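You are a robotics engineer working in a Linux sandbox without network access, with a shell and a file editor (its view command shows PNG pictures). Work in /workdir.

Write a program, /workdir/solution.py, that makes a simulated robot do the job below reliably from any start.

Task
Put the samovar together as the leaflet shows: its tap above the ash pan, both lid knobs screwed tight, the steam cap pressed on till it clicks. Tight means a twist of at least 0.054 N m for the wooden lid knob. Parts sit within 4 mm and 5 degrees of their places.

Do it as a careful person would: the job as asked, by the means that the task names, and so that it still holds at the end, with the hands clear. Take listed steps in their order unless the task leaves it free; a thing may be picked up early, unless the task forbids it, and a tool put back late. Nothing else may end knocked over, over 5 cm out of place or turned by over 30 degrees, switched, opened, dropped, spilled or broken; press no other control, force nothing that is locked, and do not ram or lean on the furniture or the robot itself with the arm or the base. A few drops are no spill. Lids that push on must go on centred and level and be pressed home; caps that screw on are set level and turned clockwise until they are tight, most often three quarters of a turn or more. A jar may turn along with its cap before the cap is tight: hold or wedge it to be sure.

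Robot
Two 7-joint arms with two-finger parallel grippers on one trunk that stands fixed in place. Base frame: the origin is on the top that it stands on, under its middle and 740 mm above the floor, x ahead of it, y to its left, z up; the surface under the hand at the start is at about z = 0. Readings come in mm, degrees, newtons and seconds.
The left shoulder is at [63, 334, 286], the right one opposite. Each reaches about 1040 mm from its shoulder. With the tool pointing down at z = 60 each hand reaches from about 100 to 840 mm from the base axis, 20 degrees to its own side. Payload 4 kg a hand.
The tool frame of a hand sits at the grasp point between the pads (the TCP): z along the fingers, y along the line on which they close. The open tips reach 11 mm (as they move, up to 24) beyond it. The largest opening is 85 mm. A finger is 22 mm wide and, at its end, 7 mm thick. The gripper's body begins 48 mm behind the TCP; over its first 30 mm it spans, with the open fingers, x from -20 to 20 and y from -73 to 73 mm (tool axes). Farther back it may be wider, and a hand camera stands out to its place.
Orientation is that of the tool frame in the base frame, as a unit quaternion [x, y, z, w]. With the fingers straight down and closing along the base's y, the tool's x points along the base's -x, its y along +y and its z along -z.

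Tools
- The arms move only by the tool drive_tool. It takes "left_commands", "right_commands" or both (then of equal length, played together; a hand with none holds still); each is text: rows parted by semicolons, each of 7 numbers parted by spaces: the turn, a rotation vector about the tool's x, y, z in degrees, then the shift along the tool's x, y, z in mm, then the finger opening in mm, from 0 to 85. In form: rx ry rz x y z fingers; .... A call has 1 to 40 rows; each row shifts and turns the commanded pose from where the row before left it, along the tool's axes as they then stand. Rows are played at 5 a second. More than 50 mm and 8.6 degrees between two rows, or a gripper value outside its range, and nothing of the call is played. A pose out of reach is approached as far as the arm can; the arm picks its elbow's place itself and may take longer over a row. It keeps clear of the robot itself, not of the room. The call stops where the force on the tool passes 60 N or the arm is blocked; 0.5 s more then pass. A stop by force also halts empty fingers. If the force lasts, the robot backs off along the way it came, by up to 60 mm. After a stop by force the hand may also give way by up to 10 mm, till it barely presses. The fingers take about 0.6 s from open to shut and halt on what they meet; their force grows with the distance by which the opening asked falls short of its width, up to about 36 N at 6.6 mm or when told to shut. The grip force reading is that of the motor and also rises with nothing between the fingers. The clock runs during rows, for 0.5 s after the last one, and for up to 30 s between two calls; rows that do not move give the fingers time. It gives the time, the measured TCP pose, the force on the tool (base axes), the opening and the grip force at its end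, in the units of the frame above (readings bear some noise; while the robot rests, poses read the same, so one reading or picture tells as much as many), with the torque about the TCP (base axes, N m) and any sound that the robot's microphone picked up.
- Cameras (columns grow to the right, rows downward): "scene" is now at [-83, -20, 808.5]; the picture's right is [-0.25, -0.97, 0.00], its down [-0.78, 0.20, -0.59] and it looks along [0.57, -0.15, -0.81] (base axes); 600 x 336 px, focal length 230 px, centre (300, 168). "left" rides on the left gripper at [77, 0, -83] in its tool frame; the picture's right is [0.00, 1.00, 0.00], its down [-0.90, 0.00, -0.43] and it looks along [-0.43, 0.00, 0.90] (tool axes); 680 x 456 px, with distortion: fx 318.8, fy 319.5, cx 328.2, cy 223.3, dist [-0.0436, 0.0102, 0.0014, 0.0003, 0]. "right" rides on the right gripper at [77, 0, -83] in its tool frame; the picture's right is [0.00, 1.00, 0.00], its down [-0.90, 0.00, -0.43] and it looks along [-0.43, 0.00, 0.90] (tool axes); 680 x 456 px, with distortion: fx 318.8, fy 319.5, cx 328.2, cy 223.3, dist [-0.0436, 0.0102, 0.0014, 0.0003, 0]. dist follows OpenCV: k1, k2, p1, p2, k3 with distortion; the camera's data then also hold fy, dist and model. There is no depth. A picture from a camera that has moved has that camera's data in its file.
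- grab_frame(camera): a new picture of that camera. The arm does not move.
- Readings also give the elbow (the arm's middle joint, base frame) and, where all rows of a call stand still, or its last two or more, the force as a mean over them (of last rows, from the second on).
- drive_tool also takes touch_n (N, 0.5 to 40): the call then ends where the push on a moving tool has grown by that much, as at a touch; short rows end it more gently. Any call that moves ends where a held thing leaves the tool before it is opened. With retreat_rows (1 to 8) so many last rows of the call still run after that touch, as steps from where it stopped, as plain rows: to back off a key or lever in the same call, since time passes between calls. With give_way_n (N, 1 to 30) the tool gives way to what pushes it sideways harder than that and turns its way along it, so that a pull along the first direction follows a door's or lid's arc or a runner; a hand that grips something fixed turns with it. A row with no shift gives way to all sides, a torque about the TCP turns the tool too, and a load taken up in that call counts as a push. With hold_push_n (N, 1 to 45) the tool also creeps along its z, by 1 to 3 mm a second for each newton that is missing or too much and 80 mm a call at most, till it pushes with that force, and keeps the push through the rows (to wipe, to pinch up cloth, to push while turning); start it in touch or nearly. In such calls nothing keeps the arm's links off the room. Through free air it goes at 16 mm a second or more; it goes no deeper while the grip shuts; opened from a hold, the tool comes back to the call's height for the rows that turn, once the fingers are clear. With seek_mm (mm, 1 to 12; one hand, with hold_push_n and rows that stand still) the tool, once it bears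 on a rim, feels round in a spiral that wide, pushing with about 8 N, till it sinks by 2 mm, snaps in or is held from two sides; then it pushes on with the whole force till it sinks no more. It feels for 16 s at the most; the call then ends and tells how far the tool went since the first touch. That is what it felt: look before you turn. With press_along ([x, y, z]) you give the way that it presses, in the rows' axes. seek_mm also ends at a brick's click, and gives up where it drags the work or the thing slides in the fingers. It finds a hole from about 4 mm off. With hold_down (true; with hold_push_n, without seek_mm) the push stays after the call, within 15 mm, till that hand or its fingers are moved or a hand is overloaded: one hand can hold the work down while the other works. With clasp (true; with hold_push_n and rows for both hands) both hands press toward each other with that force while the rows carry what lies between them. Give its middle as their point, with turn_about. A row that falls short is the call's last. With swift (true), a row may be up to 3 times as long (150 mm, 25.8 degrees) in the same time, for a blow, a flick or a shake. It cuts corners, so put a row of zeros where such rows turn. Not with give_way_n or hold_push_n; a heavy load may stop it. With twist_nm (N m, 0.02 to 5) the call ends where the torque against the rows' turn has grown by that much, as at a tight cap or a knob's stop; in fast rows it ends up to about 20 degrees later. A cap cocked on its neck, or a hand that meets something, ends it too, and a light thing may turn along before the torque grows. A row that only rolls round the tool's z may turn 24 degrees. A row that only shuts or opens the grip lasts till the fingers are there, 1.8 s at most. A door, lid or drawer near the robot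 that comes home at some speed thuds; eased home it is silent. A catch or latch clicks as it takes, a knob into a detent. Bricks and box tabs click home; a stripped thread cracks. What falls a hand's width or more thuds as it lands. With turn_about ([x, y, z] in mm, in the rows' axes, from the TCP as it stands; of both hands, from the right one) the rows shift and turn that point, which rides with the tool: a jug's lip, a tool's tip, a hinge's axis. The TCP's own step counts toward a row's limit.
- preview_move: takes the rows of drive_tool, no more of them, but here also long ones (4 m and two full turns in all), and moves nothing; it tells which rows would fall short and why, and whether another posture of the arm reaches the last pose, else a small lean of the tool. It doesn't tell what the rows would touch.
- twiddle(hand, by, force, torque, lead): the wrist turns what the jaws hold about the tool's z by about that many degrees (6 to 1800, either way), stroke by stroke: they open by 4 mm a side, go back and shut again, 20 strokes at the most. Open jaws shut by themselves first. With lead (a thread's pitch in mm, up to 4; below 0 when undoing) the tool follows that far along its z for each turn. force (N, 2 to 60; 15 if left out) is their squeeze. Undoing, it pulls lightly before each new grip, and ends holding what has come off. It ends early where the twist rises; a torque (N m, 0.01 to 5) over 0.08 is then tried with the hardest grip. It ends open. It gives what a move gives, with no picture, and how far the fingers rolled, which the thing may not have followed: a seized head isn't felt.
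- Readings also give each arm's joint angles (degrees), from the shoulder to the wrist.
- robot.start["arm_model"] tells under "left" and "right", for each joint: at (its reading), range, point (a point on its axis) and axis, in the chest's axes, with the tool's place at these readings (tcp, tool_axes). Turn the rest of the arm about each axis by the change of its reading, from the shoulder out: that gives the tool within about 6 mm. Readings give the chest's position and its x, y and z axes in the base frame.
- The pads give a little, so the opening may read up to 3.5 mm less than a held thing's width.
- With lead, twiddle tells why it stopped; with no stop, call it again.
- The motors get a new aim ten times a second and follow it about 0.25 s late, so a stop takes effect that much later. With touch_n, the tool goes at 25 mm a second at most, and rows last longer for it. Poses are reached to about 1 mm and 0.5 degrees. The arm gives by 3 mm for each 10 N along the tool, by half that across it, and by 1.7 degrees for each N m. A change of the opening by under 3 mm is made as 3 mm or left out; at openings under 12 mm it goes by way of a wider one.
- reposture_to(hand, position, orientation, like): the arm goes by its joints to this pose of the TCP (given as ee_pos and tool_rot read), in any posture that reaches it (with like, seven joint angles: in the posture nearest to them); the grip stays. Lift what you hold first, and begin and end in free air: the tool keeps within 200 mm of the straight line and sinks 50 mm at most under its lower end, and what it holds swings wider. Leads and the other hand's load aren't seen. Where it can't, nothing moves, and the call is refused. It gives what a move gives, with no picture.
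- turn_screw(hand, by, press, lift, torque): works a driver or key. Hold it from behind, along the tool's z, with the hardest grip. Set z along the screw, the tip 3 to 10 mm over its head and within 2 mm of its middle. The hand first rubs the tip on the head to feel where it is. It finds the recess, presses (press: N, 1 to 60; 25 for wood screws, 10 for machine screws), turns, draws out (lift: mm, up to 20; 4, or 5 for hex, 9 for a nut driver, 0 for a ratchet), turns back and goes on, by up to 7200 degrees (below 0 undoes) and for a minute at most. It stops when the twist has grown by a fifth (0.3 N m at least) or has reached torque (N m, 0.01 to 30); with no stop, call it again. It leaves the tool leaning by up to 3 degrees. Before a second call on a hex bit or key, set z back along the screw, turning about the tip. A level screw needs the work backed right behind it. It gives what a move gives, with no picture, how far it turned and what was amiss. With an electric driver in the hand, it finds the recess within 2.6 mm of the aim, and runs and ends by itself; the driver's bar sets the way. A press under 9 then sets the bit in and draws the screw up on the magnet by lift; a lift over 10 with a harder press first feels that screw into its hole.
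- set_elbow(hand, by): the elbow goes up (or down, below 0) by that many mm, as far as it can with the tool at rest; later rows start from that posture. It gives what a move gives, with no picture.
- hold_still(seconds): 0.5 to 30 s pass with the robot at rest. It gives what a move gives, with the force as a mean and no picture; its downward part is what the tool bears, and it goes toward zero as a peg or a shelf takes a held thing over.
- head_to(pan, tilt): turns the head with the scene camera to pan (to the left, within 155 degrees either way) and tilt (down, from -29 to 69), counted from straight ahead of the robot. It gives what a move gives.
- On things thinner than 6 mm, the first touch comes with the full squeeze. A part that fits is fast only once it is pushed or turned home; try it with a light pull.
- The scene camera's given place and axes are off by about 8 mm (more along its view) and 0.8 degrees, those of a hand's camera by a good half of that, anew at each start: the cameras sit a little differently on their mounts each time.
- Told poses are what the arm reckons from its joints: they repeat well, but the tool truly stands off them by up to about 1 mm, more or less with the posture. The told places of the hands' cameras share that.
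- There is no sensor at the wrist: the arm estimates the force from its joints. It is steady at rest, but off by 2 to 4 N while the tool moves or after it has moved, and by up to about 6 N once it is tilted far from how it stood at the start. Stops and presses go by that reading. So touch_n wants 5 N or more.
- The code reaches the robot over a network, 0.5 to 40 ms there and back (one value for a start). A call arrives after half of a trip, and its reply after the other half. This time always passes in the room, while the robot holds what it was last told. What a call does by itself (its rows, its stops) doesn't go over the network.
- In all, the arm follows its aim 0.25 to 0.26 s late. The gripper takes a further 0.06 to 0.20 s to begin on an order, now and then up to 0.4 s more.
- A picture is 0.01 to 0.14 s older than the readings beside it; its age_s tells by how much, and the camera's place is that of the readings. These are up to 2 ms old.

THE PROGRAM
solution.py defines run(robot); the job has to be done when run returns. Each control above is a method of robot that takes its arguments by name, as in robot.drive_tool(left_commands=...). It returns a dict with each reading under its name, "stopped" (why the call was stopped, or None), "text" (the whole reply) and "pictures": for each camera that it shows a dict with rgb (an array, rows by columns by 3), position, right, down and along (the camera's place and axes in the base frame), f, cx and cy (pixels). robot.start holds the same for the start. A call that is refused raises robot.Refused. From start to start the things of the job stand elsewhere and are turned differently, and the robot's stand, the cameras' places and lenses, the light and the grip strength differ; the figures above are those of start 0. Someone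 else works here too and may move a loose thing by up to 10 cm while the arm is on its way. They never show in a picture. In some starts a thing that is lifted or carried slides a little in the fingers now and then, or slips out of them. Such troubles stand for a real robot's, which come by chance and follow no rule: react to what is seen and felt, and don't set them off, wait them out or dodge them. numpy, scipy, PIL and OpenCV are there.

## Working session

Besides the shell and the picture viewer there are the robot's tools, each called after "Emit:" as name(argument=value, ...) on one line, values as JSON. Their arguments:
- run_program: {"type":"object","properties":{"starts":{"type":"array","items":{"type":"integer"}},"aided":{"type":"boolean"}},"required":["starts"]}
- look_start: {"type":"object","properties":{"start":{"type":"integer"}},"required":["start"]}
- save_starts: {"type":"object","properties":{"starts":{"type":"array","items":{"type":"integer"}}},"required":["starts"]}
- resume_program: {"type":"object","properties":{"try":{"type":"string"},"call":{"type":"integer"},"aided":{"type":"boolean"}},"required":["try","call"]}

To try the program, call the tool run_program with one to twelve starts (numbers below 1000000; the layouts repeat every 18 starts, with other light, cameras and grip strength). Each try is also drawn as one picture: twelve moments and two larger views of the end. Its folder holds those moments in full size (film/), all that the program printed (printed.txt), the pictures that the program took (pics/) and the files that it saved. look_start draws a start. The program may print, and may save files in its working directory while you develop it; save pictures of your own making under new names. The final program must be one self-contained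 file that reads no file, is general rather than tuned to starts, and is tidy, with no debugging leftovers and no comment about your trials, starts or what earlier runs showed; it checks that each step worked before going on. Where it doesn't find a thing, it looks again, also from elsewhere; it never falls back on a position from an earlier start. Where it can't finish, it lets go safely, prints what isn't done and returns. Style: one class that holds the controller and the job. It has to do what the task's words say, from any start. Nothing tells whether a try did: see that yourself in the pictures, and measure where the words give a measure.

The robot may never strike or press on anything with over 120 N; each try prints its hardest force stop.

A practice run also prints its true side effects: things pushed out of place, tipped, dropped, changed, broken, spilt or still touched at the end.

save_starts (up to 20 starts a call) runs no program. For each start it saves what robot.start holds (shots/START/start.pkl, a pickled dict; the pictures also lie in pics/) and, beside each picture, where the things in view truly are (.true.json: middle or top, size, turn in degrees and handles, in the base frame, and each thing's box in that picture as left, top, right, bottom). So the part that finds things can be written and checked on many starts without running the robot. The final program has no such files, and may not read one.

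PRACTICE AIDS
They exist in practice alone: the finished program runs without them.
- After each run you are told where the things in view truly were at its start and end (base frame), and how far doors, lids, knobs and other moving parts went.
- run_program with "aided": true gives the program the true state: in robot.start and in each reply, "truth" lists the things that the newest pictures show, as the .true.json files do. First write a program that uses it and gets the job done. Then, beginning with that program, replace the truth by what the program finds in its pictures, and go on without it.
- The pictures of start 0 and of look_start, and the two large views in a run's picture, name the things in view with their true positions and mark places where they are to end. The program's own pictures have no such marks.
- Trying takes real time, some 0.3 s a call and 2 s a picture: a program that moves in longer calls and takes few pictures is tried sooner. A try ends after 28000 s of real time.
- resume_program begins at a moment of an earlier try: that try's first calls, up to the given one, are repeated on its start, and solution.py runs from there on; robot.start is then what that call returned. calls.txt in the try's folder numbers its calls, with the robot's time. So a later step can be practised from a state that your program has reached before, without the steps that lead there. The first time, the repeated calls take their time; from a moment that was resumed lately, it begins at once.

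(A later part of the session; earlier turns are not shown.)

```bash
cd /workdir && wc -l src/*.py && cat src/e_steps.py
```

```text
   227 src/a_geom.py
   177 src/b_models.py
   202 src/c_vision.py
   165 src/c_wsearch.py
    99 src/d_arm.py
   129 src/e_steps.py
  1141 src/f_job.py
  2140 total


# ---------------------------------------------------------------- the leaflet's steps

ALL_ROUND = tuple(range(0, 360, 30))
TENTHS = tuple(range(0, 360, 36))
HALVES = (0, 180)


def step(name, base, seat, depth, grips, alike=(0,), **more):
    """A part's seat on its base, how deep it goes in, its grips, and the turns that leave it looking alike.

    It may also have a way in other than downward, a height at which it rests proud until it is fastened, a choice of
    spins at its seat, a firmer push, another aim beyond its seat or short of it, less slack to slide in the fingers,
    another way left at which it may be let go, play on its seat, and a place where one finger nudges it round.
    """
    usual = dict(kind=name, way=-UP, proud=0.0, spins=alike, push=5, beyond=4.5, slack=16, short=depth / 2, play=0,
                 nudges=[])
    return Record(name=name, base=base, seat=np.array(seat), depth=depth, grips=grips, alike=alike, **{**usual, **more})


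def varied(record, **changes):
    return Record(**{**vars(record), **changes})


def pinches(at, width, bite, yaws=(0,), leans=(0, -10, 10, -20, 20), roll=0, spare=14, about=(0,), cost=0):
    """Grips as tool poses in the part's frame, with the finger tips a bite beyond the point that they pinch.

    A part that is held by its middle is a little nearer to the camera's side than its outline suggests.
    """
    return [Record(pose=upright((0, 0, 0), turn) @ pointing_down(at, yaw, lean, roll if yaw < 180 else -roll)
                   @ frame(UP * (bite - finger_reach(width))), width=width, cost=cost + abs(lean) / 4,
                   pinch=frame(UP * (finger_reach(width) - bite), (0, -lean, 0)),
                   bias=frame((0 if any(at[:2]) else 0.7, 0, 0)), lengthwise=False,
                   opening=min(width + spare, 85), release=min(width + spare - 6, 85))
            for turn in about for yaw in yaws for lean in leans]


STEPS = [
    step('ash pan', 'foot', (0, -19.3, 20), 69, way=np.array([0.0, 1.0, 0.0]),
         grips=[*pinches((0, -41, 13), 15.8, 7, [90], (-10, -15, -20)),
                *pinches((0, -41, 13), 15.8, 7, [270], (10, 15, 20))], beyond=-24, slack=10, short=39),
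    step('grate', 'foot', (0, 0, 62.5), 21.5, pinches((0, 0, 20), 14, 12), TENTHS),
    step('boiler', 'foot', (0, 0, 72.3), 12, pinches((0, 60.6, 115), 3, 20, HALVES, (0, -10, 10), roll=8, spare=28,
                                                     about=(0, 45, 135, 180, 225, 315)),
         spins=(1,), beyond=-5, short=7.5, nudges=pinches((0, -120, 28), 8.5, 8, [90], (-10, -20), spare=20)),
    step('tap plug', 'boiler', (0, -95, 28.7), 21.3, pinches((0, 0, 38), 27.8, 7, [90]), HALVES),
    step('flue pipe', 'boiler', (0, 0, 19.7), 13, pinches((0, 0, 138), 41.8, 13), ALL_ROUND),
    step('lid', 'boiler', (0, 0, 118), 43, pinches((0, 0, 16), 49.6, 2.5, range(45, 360, 90), [0]), slack=4,
         short=3.3),
    step('steam cap', 'lid', (0, 44, 12.5), 7, pinches((0, 0, 9), 15.8, 5), ALL_ROUND,
         proud=2.2, spins=(90, 270), push=12, beyond=6.6, slack=9, short=2.4),
    *[step(side + ' knob', 'lid', (x, 0, 12.5), 9, pinches((0, 0, 16), 20.8, 8, leans=[0]), ALL_ROUND,
           kind='knob', proud=4.2, spins=HALVES, push=12, beyond=6.6, slack=12, short=2.4)
      for side, x in (('left', -47), ('right', 47))],
    step('crown', 'flue pipe', (0, 0, 135.8), 14, pinches((0, 0, 36), 76.6, 9), ALL_ROUND),
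    step('teapot', 'crown', (0, 0, 33.7), 7, play=0.8,
         grips=[*pinches((55.5, 0, 35), 8, 14, [0], (0, -10, 10)), *pinches((55.5, 0, 35), 8, 14, [180], [0], cost=8)]),
    step('strainer', 'teapot', (0, 0, 34.3), 31.7, pinches((0, 0, 37), 53.8, 4), ALL_ROUND, play=0.6),
    step('teapot lid', 'strainer', (0, 0, 34.3), 6.3, pinches((0, 0, 24), 13.4, 5.5), ALL_ROUND, slack=8, play=0.8),
]

PAN, PAN_FRONT, PAN_KNOB = STEPS[0], (0, -25.4, 13), (0, -46.8, 14)
# Tool poses in the ash pan's frame at which the shut fingers touch its knob from under the tap and the boiler.
POKES = [pointing_down(PAN_KNOB, 180 + 90 * side, side * lean, roll)
         @ frame((-11 * side, 0, 4 - lean / 20 - finger_reach(0)))
         for side in (-1, 1) for lean, roll in [*product((5, 15, 25), (-58, -54, 54, 58)), *product((62, 66), (-15, 0, 15))]]

FOOT = step('foot', 'foot', (0, 0, 0), 0, pinches((0, 39, 83), 5, 14, HALVES, (0, -10, 10), spare=20,
                                                  about=range(0, 360, 45)))


# Where else a part can be pinched: the point, the width there, the yaws and the roll of the closing line,
# and the turns about the part's axis at which the same holds.
SITES = {'ash pan': [((0, -41, 13), 15.8, (90, 270), roll, (0,)) for roll in (0, 90)]
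         + [((0, 10, 11), 58.4, (90, 270), 0, (0,))],
         'tap plug': [((0, 0, 42), 5.2, (0,), 0, HALVES), ((0, 0, 38), 27.8, (90,), 0, HALVES),
                      ((0, 0, 19.5), 16.8, (0,), 0, ALL_ROUND)],
         'boiler': [((0, 60, 119), 5, HALVES, 8, ALL_ROUND)],
         'teapot': [((x, 0, 38), width, HALVES, 0, (0,)) for x, width in ((66, 8), (-61, 11))],
         **{kind: [((0, 0, z), width, (0,), 0, ALL_ROUND) for z, width in sites] for kind, sites in {
             'grate': [(20, 14), (2.3, 72.6)], 'flue pipe': [(z, 41.8) for z in (110, 138, 75, 38)],
             'lid': [(19.5, 49.6)], 'steam cap': [(9.5, 15.8)], 'knob': [(16, 20.8)], 'crown': [(36, 76.6), (7, 49.2)],
             'strainer': [(36.2, 53.8), (15, 44.5)], 'teapot lid': [(24, 13.4), (7, 52)]}.items()}}
SITES['steam cap'].append(((0, 0, 8.7), 17.3, (0,), 90, (0,)))
SITES['knob'].append(((0, 0, 12.8), 25.6, (0,), 90, (0,)))


@lru_cache(maxsize=None)
def all_grips(kind):
    return [varied(grip, cost=rank, bias=np.eye(4)) for rank, (at, width, yaws, roll, about) in enumerate(SITES[kind])
            for grip in pinches(at, width, 6, yaws, range(-165, 181, 15), roll, 12, about)]


def leaves_room(points, grip):
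    """Whether a part's points, given in the tool frame, lie where neither the fingers nor the palm go."""
    x, y, z = np.abs(points[:, 0]), np.abs(points[:, 1]), finger_reach(grip.width) - points[:, 2]
    fingers = (x < 11) & (z > 0) & (y > grip.width / 2 + 1.8) & (y < grip.opening / 2 + 15)
    return not (fingers | (z > 40) & (x < 21 + 1.2 * (z - 40)) & (y < 80)).any()


def salvage(step, pose, goal):
    """The step with all grips that a part allows as it rests now, for bringing it to rest like the goal."""
    grips, floor = [], floor_under(step.kind, pose)
    for grip in all_grips(step.kind):
        tool = pose @ grip.pose
        slant, slope = 180 - tilt_of(tool), abs(tool[2, 1])
        if slant < 70 and slope < 0.75:
            rise = max(0, floor + 1.5 - carry(tool, finger_tips(grip.width) + finger_tips(grip.opening))[:, 2].min())
            held = inverse(pose) @ raised(tool, rise)
            points, up = carry(inverse(held), body_of(step.kind).skin), unit(tool[2, :3] * [1, 0, 1])
            if rise < 7 and leaves_room(points, grip):
                lengthwise = not all(leaves_room(points - up * far, grip) for far in (8, 16, 26, 38))
                grips.append(varied(grip, pose=held, lengthwise=lengthwise,
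                                    cost=grip.cost + rise / 2 + slant / 20 + 20 * slope))
    any_spin = tilt_of(goal) < 1 or len(step.alike) > 2
    return varied(step, grips=grips, alike=(0,), spins=ALL_ROUND if any_spin else (0,))


def approach(step, grip, pose):
    """From the grip on a part to where the hand is well clear of it: upward, or along the fingers if need be."""
    tool = pose @ grip.pose
    height = carry(pose, body_of(step.kind).rows[:, :3])[:, 2].max() + 45 - tool[2, 3]
    way = -tool[:3, 2] if grip.lengthwise else unit(UP - tool[:3, 1] * tool[2, 1])
    return way * max(height, 12 - step.depth * step.way[2])


def shifts_to(lead):
    return 20 * UP, 40 * UP, lead / 2, lead
```

```bash
cd /workdir && sed -n 1,520p src/f_job.py
```

```text
# ---------------------------------------------------------------- the controller and the job

LARGEST_FIRST = ('boiler', 'lid', 'crown', 'foot', 'teapot', 'teapot lid', 'strainer', 'grate', 'flue pipe', 'ash pan',
                 'knob', 'steam cap', 'tap plug')
LANDMARKS = LARGEST_FIRST[:5]
CONVINCING = {**dict.fromkeys(LARGEST_FIRST, 0.44), 'lid': 0.5, 'ash pan': 0.52, 'teapot lid': 0.57, 'knob': 0.57,
              'steam cap': 0.56, 'tap plug': 0.38}
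FASTENED = ('steam cap', 'knob')
HOLSTERED = 'tap plug'
ANGULAR = {'foot': 3, 'tap plug': 6}
STATIONS = [('left', (500, 120)), ('right', (450, -450)), ('right', (540, -170)), ('right', (500, 80)),
            ('right', (220, -140)), ('left', (540, 330)), ('left', (280, 200)), ('right', (250, -560)),
            ('left', (350, 560))]
PECKS = [np.zeros(2)] + [radius * np.array([np.cos(angle), np.sin(angle)]) for radius, count in ((1.1, 5), (2.2, 7))
                         for angle in np.arange(count) * 4 * np.pi / count]
SLANTS = [tilt * upright((0, 0, 0), yaw)[:3, 0]
          for tilt, count in ((0, 1), (5, 8), (10, 8), (20, 12), (32, 18), (45, 24))
          for yaw in np.arange(count) * 360 / count]
CARRY_HEIGHT = 25
SET_DOWN = 55 * UP
STROKE, KNOB_TORQUE = 60, 0.075
ALLOWED, PAN_PLAY = 0.85, 2.5
ATTEMPTS = 12


class Setback(Exception):
    """Something went wrong that another attempt may mend."""


class DeadEnd(Exception):
    """The job cannot be finished."""


class SamovarAssembler:
    def __init__(self, robot):
        self.robot, self.state = robot, robot.start
        self.opening = dict.fromkeys(HANDS, 85.0)
        self.aim = {hand: self.tool(hand) for hand in HANDS}
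        self.mounts = {hand: Record(change=np.zeros(6), known=False) for hand in HANDS}
        self.parts = {name: Record(name=name, kind=kind, body=body_of(kind), marks=marks_of(kind), pose=None, home=None,
                                   lost=True, seated=name == 'foot', joined=False, level=0.0, decoys=[], tried=[],
                                   fumbles=0)
                      for name, kind in [('foot', 'foot')] + [(step.name, step.kind) for step in STEPS]}
        for step in STEPS:
            self.parts[step.name].level = self.parts[step.base].level + step.seat[2]
        self.foot = self.parts['foot']
        self.undone = [step.name for step in STEPS]
        self.leaflet = np.zeros((0, 3))
        self.overview = []
        self.held = self.site = None
        self.started = self.front_known = self.snapped = False

    # ------------------------------------------------------------ moving

    def tool(self, hand):
        pose = frame(self.state[hand + '_ee_pos'])
        pose[:3, :3] = Rotation.from_quat(self.state[hand + '_tool_rot']).as_matrix()
        return pose

    def drive(self, hand, steps, **options):
        """Play steps, each a pose relative to the one before; tells whether the call was stopped."""
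        rows = [' '.join('%.3f' % v for v in [*turn_of(s), *s[:3, 3], self.opening[hand]]) for s in steps]
        self.state = self.robot.drive_tool(**{hand + '_commands': ';'.join(rows)}, **options)
        aims = list(accumulate([self.aim[hand], *steps], np.matmul))
        tool, stopped = self.tool(hand), self.state['stopped']
        if stopped and "row's line" in stopped:
            line = unit((aims[-1] - aims[0])[:3, 3])
            nearest = min(aims, key=partial(distance, tool))
            self.aim[hand] = moved(nearest, line * ((tool - nearest)[:3, 3] @ line))
        else:
            self.aim[hand] = tool if stopped or distance(aims[-1], tool) > 3 else aims[-1]
        for sound in re.findall(r'\b(snap|click|pop)\b', ' '.join(re.findall(r'heard:(.*)', self.state['text']))):
            self.snapped = sound != 'pop'
        return stopped

    def glide(self, hand, goal, pace=25.0, **options):
        """Move straight to a pose nearby, by so many mm a row; tells whether the call was stopped."""
        change = inverse(self.aim[hand]) @ goal
        shift, turn = change[:3, 3], turn_of(change)
        count = int(np.clip(np.ceil(max(np.linalg.norm(shift) / pace, np.linalg.norm(turn) / 8.4) - 0.01), 0, 39))
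        poses = [frame(shift * share, turn * share) for share in np.linspace(0, 1, count + 1)]
        return self.drive(hand, [inverse(a) @ b for a, b in zip(poses, poses[1:])] + [np.eye(4)], **options)

    def jaws(self, hand, opening):
        self.opening[hand] = opening
        self.drive(hand, [np.eye(4)])
        return self.state[hand + '_width']

    def roll(self, hand, angle):
        """Turn the last joint by an angle."""
        count = min(int(abs(angle) // 8.4) + 1, 39)
        if self.drive(hand, [frame(turn=UP * angle * SENSE[hand][6] / count)] * count + [np.eye(4)]):
            raise Setback('the wrist was stopped')

    def known(self, *ignored):
        """The separate parts whose places are known, but for the one in hand."""
        return [part for part in self.parts.values() if not part.lost and not part.joined
                and not any(part is other for other in (*ignored, self.held and self.held.part))]

    def obstacles(self, *ignored):
        """A search tree of points on the things around, and on the robot's posts."""
        things = [carry(part.pose, part.body.skin) for part in self.known(*ignored)]
        return cKDTree(np.vstack([self.leaflet, POSTS, *things]), balanced_tree=False)

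    def hand_points(self, hand, pose):
        """Points on the hand and on its load."""
        points = hand_body(round(self.state[hand + '_width'])).rough
        if self.held and self.held.hand == hand:
            points = np.vstack([points, carry(self.held.pose, self.held.part.body.rough)])
        return carry(pose, points)

    def room_at(self, hand, angles, obstacles, enough=40):
        """How much room the arm, its hand and their load have at these angles, up to what is enough."""
        pose, links = arm_at(hand, angles)
        points = self.hand_points(hand, pose)
        return min(enough, points[:, 2].min() - 8, obstacles.query(points, distance_upper_bound=enough)[0].min(),
                   obstacles.query(links[4:], distance_upper_bound=enough + 65)[0].min() - 65)

    def first_free(self, hand, poses, room):
        """The first of the poses that is within reach and leaves that much room, or None."""
        obstacles = self.obstacles()
        for pose in poses:
            angles, margin = joint_angles(hand, pose)
            if margin > 4 and self.room_at(hand, angles, obstacles) >= room:
                return pose
        return None

    def sidestep(self, hand, pose, least):
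        """The nearest pose on this level from which the hand and its load can go straight up with that much room."""
        obstacles, points = self.obstacles(), self.hand_points(hand, pose)

        def room(start, end):
            return min(obstacles.query(points + shift, distance_upper_bound=20)[0].min()
                       for shift in spaced(start, end, 6))

        if room(0 * UP, 250 * UP) < least:
            least = min(least, 0.8 * room(0 * UP, UP))
            for far, yaw in product((15, 30, 50, 75, 110), range(0, 360, 20)):
                shift = far * upright((0, 0, 0), yaw)[:3, 0]
                if (room(0 * UP, shift) >= least and room(shift, shift + 250 * UP) > 15
                        and joint_angles(hand, moved(pose, shift))[1] > 4):
                    return moved(pose, shift)
        return pose

    def postures_out(self, hand, angles):
        """The posture and ever higher ones, after a step to the side if something overhangs it."""
        pose = arm_at(hand, angles)[0]
        aside = self.sidestep(hand, pose, 14)
        postures = higher_postures(hand, angles)
        return postures if aside is pose else [postures[0], *higher_postures(hand, joint_angles(hand, aside)[0])]

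    def way_to(self, hand, goal, rises=(9, 9), least=8, climb=higher_postures):
        """Postures that lead to a pose, by way of as few higher ones as the things around allow; None if none do.

        An empty hand keeps the more room the farther it is into a swing, as the arm may stray from it there.
        """
        here, (there, margin) = np.array(self.state[hand + '_joint angles']), joint_angles(hand, goal)
        if margin < 1:
            return None
        obstacles = self.obstacles()
        ample = min(28, 0.7 * self.room_at(hand, here, obstacles), 0.7 * self.room_at(hand, there, obstacles))
        ups, downs = climb(hand, here), climb(hand, there)

        @lru_cache(maxsize=None)
        def is_clear(a, b, room, growth):
            postures, length = postures_between(a, b), distance(arm_at(hand, a)[0], arm_at(hand, b)[0])
            needs = room + np.minimum(growth * length * (0.5 - np.abs(np.linspace(-0.5, 0.5, len(postures)))), 50)
            return all(self.room_at(hand, angles, obstacles, need) >= need for angles, need in zip(postures, needs))

        ways = [[*ups[:up + 1:max(up * direct, 1)], *between, *downs[down::-max(down * direct, 1)]]
                for up, down in sorted(product(*map(range, rises)), key=sum) for direct in (1, 0)
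                for between in wrist_first_or_last(ups[up], downs[down])]
        demands = (ample, 0 if self.held else 0.25), (ample, 0), (min(ample, least), 0)
        return next((way for demand in demands for way in ways
                     if all(is_clear(a, b, *demand) for a, b in zip(way, way[1:]))), None)

    def follow(self, hand, way, goal):
        for before, angles in zip(way, way[1:]):
            if before[:6] == angles[:6]:
                self.roll(hand, angles[6] - before[6])
            else:
                self.reposture(hand, goal if angles is way[-1] else arm_at(hand, angles)[0], angles)
            self.feel_load()

    def travel(self, hand, goal):
        way = self.way_to(hand, goal) or self.way_to(hand, goal, climb=self.postures_out)
        if way is None:
            raise Setback('there is no clear way')
        self.follow(hand, way, goal)
        self.glide(hand, goal)

    def carry_low(self, hand, goal):
        """Take the load towards a high goal for as far as it can go just over the table, where it can't fall far."""
        back = (self.aim[hand] - goal)[:3, 3]
        for rises, share in product((0, 1), (0, 0.12, 0.24, 0.36, 0.48, 0.6, 0.72)):
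            stop = moved(goal, back * [share, share, 1] + 60 * rises * UP)
            useful = np.linalg.norm(back[:2]) * (1 - share) > 50 and stop[2, 3] < goal[2, 3] - 30
            if useful and self.first_free(hand, [raised(stop, 20)], 40) is not None:
                way = self.way_to(hand, stop, (rises + 1, 1), 15)
                if way:
                    return self.follow(hand, way, stop)

    def reposture(self, hand, pose, angles, halvings=2):
        """Go to a posture by the joints; in halves, where the whole swing is refused."""
        try:
            self.state = self.robot.reposture_to(hand=hand, position=pose[:3, 3].tolist(), like=list(angles),
                                                 orientation=Rotation.from_matrix(pose[:3, :3]).as_quat().tolist())
        except self.robot.Refused:
            if not halvings:
                raise
            halfway = (np.add(self.state[hand + '_joint angles'], angles) / 2).tolist()
            self.reposture(hand, arm_at(hand, halfway)[0], halfway, halvings - 1)
            return self.reposture(hand, pose, angles, halvings - 1)
        self.aim[hand] = self.tool(hand) if self.state['stopped'] else pose
        if self.state['stopped']:
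            self.feel_load()
            raise Setback('the arm was stopped')

    def park(self, hand):
        goal = pointing_down((300, 540 * np.sign(SHOULDER[hand][1]), 380), 180)
        if distance(self.tool(hand), goal) > 20:
            self.travel(hand, goal)

    def rise_to(self, height):
        for hand in HANDS:
            poses = [arm_at(hand, angles)[0] for angles in higher_postures(hand, self.state[hand + '_joint angles'])]
            if poses[0][2, 3] < height - 5:
                self.glide(hand, next((pose for pose in poses if pose[2, 3] > height - 5), poses[-1]))

    def make_way_for(self, hand):
        self.park(HANDS[hand == HANDS[0]])

    # ------------------------------------------------------------ seeing

    def look(self, hand):
        change, tool = self.mounts[hand].change, self.tool(hand)
        picture = {**self.robot.grab_frame(camera=hand)['pictures'][hand], 'position': carry(tool, CAMERA)}
        view = make_view(picture, frame(change[:3], change[3:]))
        view.hand, view.tool = hand, tool
        view.screens = [(hand_body(round(self.state[hand + '_width'])), tool)]
        view.free = free_pixels(view)
        if self.held and self.held.hand == hand:
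            self.see_load(view)
            view.screens.append((self.held.part.body, self.held.part.pose))
        return view

    def look_all_round(self, hand, spot):
        """Four views from high over a spot, with the wrist turned on between them."""
        self.make_way_for(hand)
        rolls = np.array([-135, -45, 45, 135]) * (1 if self.state[hand + '_joint angles'][6] < 0 else -1)
        inward = unit(SHOULDER[hand][:2] - spot)
        choices = (joint_angles(hand, pointing_down((*(spot + inward * nearer), height), 180))
                   for nearer in range(0, 600, 40) for height in (max(335, self.stack_top() + 65), 335))
        obstacles = self.obstacles()
        angles = next((angles for angles, margin in choices if margin > 8 and
                       all(self.room_at(hand, [*angles[:6], roll], obstacles) >= 35 for roll in rolls)), None)
        if angles is None:
            return []
        self.opening[hand] = 85
        self.travel(hand, arm_at(hand, [*angles[:6], rolls[0]])[0])
        views = [self.look(hand)]
        for turn in np.diff(rolls):
            self.roll(hand, turn)
            views.append(self.look(hand))
        return views

    def look_at(self, hand, point, away, sides, lean):
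        """Slanting views of a point, from at least so far away and from about these bearings."""
        views = []
        for side in sides:
            choices = product((0, 20, -20, 40, -40), (0, 40, 95), (lean, lean + 10, lean - 15))
            pose = self.first_free(hand, (looking_at(point, away + more, side + 180 + turn, slant)
                                          for turn, more, slant in choices), 30)
            if pose is not None:
                self.travel(hand, pose)
                views.append(self.look(hand))
        return views

    def look_from(self, hand, part, sides, lean):
        """Slanting views of a part from close by."""
        top = carry(part.pose, part.body.rough)[:, 2].max()
        point = np.r_[part.pose[:2, 3], max(top - 25, (top + part.pose[2, 3]) / 2)]
        return self.look_at(hand, point, 175 + 0.4 * np.ptp(part.body.rough[:, 0]), sides, lean)

    def scenery(self, *ignored):
        return [(part.body, part.pose) for part in self.known(*ignored)]

    def measure(self, part, views, leeway, reach):
        """Fit a part's pose to the views, within a reach of where it is thought to be and however it may be turned."""
        others, spans = self.scenery(part), dict(x=(reach, 1.5), y=(reach, 1.5))
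        pose = likeliest(views, part.body, part.pose, spans, others)
        if part.marks:
            pose = likeliest(views, part.marks, pose, dict(yaw=(40, 1)), [*others, (part.body, pose)], pose)
        found = fit([track(part.body, pose, leeway)], views, others, FINE)
        if part.kind in ANGULAR:
            pose = likeliest(views, part.body, part.pose, dict(spans, yaw=(42, ANGULAR[part.kind])), others)
            spun = fit([track(part.body, pose, leeway)], views, others, FINE)
            found = spun if spun.score > found.score + 0.1 * part.seated else found
        found.sure = found.score > (0.6 if part.seated and part.kind in FASTENED else 0.8) * CONVINCING[part.kind]
        return found

    def place(self, part, pose):
        """Note a part's new pose, and move what sits on it along."""
        for step in STEPS:
            rider = self.parts[step.name]
            if step.base == part.name and rider.seated:
                self.place(rider, pose @ inverse(part.pose) @ rider.pose)
        part.pose = pose

    def note_seated(self, part, pose):
        self.place(part, upright((*pose[:2, 3], part.level), yaw_of(pose)))

    def calibrate(self, hand, views):
        """Find how the camera sits on the hand, from views of the larger parts from several sides."""
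        mount, views = self.mounts[hand], [view for view in views if view.hand == hand]
        parts = [part for part in self.known() if part.kind in LANDMARKS]
        if not views:
            return
        things = ([(part.body, part.pose) for part in parts]
                  or [(body_of(kind), rough_place(views, kind)) for kind in ('lid', 'crown')])
        tracks = [track(body, pose, STANDING * (0.4 if parts else 1.5)) for body, pose in things]
        fit(tracks, views, scales=(() if mount.known else (18, 8, 4)) + FINE, mount=mount)
        mount.known = max(thing.score for thing in tracks) > 0.5
        if not mount.known:
            mount.change = np.zeros(6)
            for view in views:
                view.pose = view.told

    def search(self, parts, views, bar=1.0):
        """Look for these parts all over the table; once the work has begun, they may lie anywhere and anyhow."""
        for part in parts:
            part.lost = True
        views = [view for view in views if self.mounts[view.hand].known]
        if not views:
            return
        area = area_under(views)
        level = lru_cache(maxsize=None)(partial(level_edges, views, area))
        for part in sorted(parts, key=lambda part: LARGEST_FIRST.index(part.kind)):
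            others, fits = self.scenery(), []
            taken = cKDTree(np.vstack([carry(pose, body.skin)[:, :2] for body, pose in others] + [(9e3, 9e3)]))
            overlap = 0.7 if self.started and part.kind in (*FASTENED, 'lid') else 0.2
            floors = [part.level] if part.seated else [BOARD, 0] if self.started else [BOARD]
            for rest, floor in product(rests_of(part.kind) if self.started and not part.seated else [STANDS], floors):
                points = carry(resting(part.kind, rest), part.body.rough)
                clear = (spot for spot, match in peaks(*outline_map(level, part.kind, floor, rest), area, floor, 25)
                         if match > 0.1 and np.mean(taken.query(carry(spot, points)[:, :2])[0] < 3) < overlap
                         and misses_at(part, spot) < 2)
                for spot in islice(clear, 6 if self.started else 4):
                    near = [view for view in views if np.linalg.norm((view.pose - spot)[:2, 3]) < 330]
                    fits.append(settle(near, part.kind, rest, spot, others))
                if floor == floors[-1] and any(map(is_plain, fits)):
                    break
            best = max(fits, key=lambda found: found.score * min(found.seen, 50), default=None)
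            if best and best.score > bar * CONVINCING[part.kind] and best.seen > 40:
                part.pose, part.lost = best.pose, False

    def examine(self, part):
        """Look at a part that was found again from close by, to tell just how it rests."""
        spot = middle_of(part)
        hand, others, fits = self.nearest_hand(spot), self.scenery(part), []
        side = bearing(spot, SHOULDER[hand])
        self.make_way_for(hand)
        views = self.look_from(hand, part, (side - 65, side + 65), -15)
        for rest, floor in product(rests_of(part.kind), (BOARD, 0)):
            lying = resting(part.kind, rest)
            for yaw in range(0, 360, 30) if rest.tilt % 180 or part.kind in ('ash pan', 'tap plug') else [0]:
                base, spans = upright((*spot, floor), yaw), dict(x=(6, 2), y=(6, 2), yaw=(15, 7.5))
                base = likeliest(views, part.body, base @ lying, spans, others, base) @ inverse(lying)
                fits.append(settle(views, part.kind, rest, base, others))
            if floor == 0 and any(map(is_plain, fits)):
                break
        level = max(fits, key=lambda found: found.score)
        askew = fit([track(part.body, level.pose, ASKEW, frame(carry(level.pose, part.body.rough.mean(0))))],
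                    views, others, (3, 3, 2, 2, 1.5, 1.5, 1, 1, 0.8))
        best = askew if askew.score > 1.08 * level.score else level
        if best.score > 0.8 * CONVINCING[part.kind]:
            part.pose = best.pose
        elif views:
            part.decoys.append(spot)
            part.lost = True
        return best

    def tour(self, stations):
        """Look from one station after another, and tell after each what has been seen so far."""
        self.overview = []
        for hand, spot in stations:
            self.overview += self.look_all_round(hand, np.array(spot))
            yield self.overview

    def survey(self):
        """Find the parts, how the cameras sit on the hands, and where the leaflet stands."""
        self.rise_to(335)
        for views in islice(self.tour(STATIONS), 3, None):
            for kinds in (LANDMARKS, LARGEST_FIRST):
                for hand in HANDS:
                    self.calibrate(hand, views)
                self.search([part for part in self.parts.values() if part.kind in kinds], views)
            if not len(self.leaflet):
                self.leaflet = leaflet_face([view for view in views if self.mounts[view.hand].known])
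            if not any(part.lost for part in self.parts.values()):
                break
        if not any(mount.known for mount in self.mounts.values()):
            raise DeadEnd('the kit cannot be found')
        for part in self.known(self.foot):
            part.home = None if part.kind == HOLSTERED else part.pose
        self.site, self.started = self.foot.pose, True

    def find_again(self, part):
        """Search for a part that is not where it was, from over that place first, then also for fainter signs of it."""
        stations = [*STATIONS[1:], STATIONS[0]]
        if part.pose is not None:
            spot = part.pose[:2, 3]
            hand = self.nearest_hand(spot)
            stations[:0] = [(hand, spot + nearer * unit(SHOULDER[hand][:2] - spot)) for nearer in (0, 130)]
        for views in self.tour(stations):
            for _ in range(3):
                self.search([part], views[-16:], 1 if len(views) < 12 or part.seated else 0.8)
                if part.lost:
                    break
                if not part.seated:
                    self.examine(part)
                if not part.lost:
                    return
        raise DeadEnd('the %s cannot be found' % part.name)

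    def find_samovar_again(self):
        """Find the samovar after it was moved, by the topmost of its larger parts."""
        stack = [part for part in self.parts.values() if part.seated]
        anchor = [part for part in stack if part.kind in LANDMARKS][-1]
        before = anchor.pose
        self.rise_to(self.stack_top() + 65)
        for part in stack:
            part.lost = True
        self.find_again(anchor)
        for part in stack:
            part.lost = False
        self.front_known = len(stack) > 1
        if self.front_known:
            shift, anchor.pose = (anchor.pose - before)[:3, 3], before
            self.place(self.foot, moved(self.foot.pose, shift))
            self.review()

    def review(self):
        """Measure anew, from two sides, where the samovar stands and how its parts face."""
        boiler, spot = self.parts['boiler'], self.foot.pose[:2, 3]
        hand, front = self.nearest_hand(spot), yaw_of(self.foot.pose) - 90
        self.make_way_for(hand)
        views = self.look_at(hand, np.r_[spot, 120 if boiler.seated else 50], 280, (front - 55, front + 55), -18)
        found = self.measure(boiler, views, LOOSELY_SEATED, 30) if boiler.seated else None
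        reach = 6 if found and found.sure else 21
        if found and found.sure:
            self.place(self.foot, moved(self.foot.pose, (found.pose - boiler.pose)[:3, 3] * [1, 1, 0]))
        for part in self.stack():
            if part.kind in ('foot', 'boiler', 'tap plug', 'lid'):
                found = self.measure(part, views, ON_ITS_LEVEL, reach if part is self.foot else 3)
                if found.sure:
                    self.note_seated(part, found.pose)
                elif part is self.foot:
                    self.lose(part, 'the samovar has been moved')
        if self.parts[PAN.name].seated:
            self.gauge_pan(views)

    def gauge_pan(self, views):
        """Measure how far the ash pan stands out of the foot."""
        pan, goal = self.parts[PAN.name], self.goal_of(PAN)
        others, front = self.scenery(pan), solid(SHAPES[pan.kind]()[1:])
        pose = likeliest(views, front, goal @ frame((0, -19, 0)), dict(x=(1, 1), y=(20, 1)), others, goal)
        found = fit([track(pan.body, pose, [1, 1.5, 0.3, 0, 0, 1.5], pose)], views, others, FINE)
        if found.score > 0.3:
            pan.pose = found.pose
        return found

    def lose(self, part, reason):
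        """Give up a part's place; if it is built in, that goes for the whole samovar."""
        (self.foot if part.seated else part).lost = True
        raise Setback(reason)

    def miss(self, part):
        """Lose a part that is not at its place, and distrust what looks like it there."""
        if not part.seated:
            part.decoys.append(middle_of(part))
        self.lose(part, 'it is not where it was')

    def nearest_hand(self, spot):
        hands = [hand for hand in HANDS if self.mounts[hand].known]
        return min(hands, key=lambda hand: np.linalg.norm(SHOULDER[hand][:2] - spot))

    def sides_of_foot(self):
        return [turned_by(self.foot.pose, turn) for turn in range(0, 360, 90)]

    def find_front(self):
        """Turn the foot's frame so that its front is the wall with the recess for the ash pan."""
        hand = self.nearest_hand(self.foot.pose[:2, 3])
        self.make_way_for(hand)

        def contrast(side, views):
            values = [value for view in views if (value := recess_contrast(view, side)) is not None]
            return np.median(values) if values else 0.1 - 0.02 * side[0, 1]

        seen = []
        for side in sorted(self.sides_of_foot(), key=lambda side: -contrast(side, self.overview)):
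            self.foot.pose = side
            views = self.look_from(hand, self.foot, [yaw_of(side) - 90], -28)
            found = self.measure(self.foot, views, ON_ITS_LEVEL, 4.5)
            if views and not found.sure:
                self.lose(self.foot, 'the foot has been moved')
            seen.append((contrast(found.pose, views), found.pose))
            if seen[-1][0] > 0.22:
                break
        self.foot.pose, self.front_known = max(seen, key=lambda pair: pair[0])[1], True

    # ------------------------------------------------------------ choosing grips

    def stack(self):
        return [part for part in self.known() if part.seated]

    def stack_top(self):
        return max(part.level + part.body.rows[:, 2].max() for part in self.parts.values() if part.seated)
```

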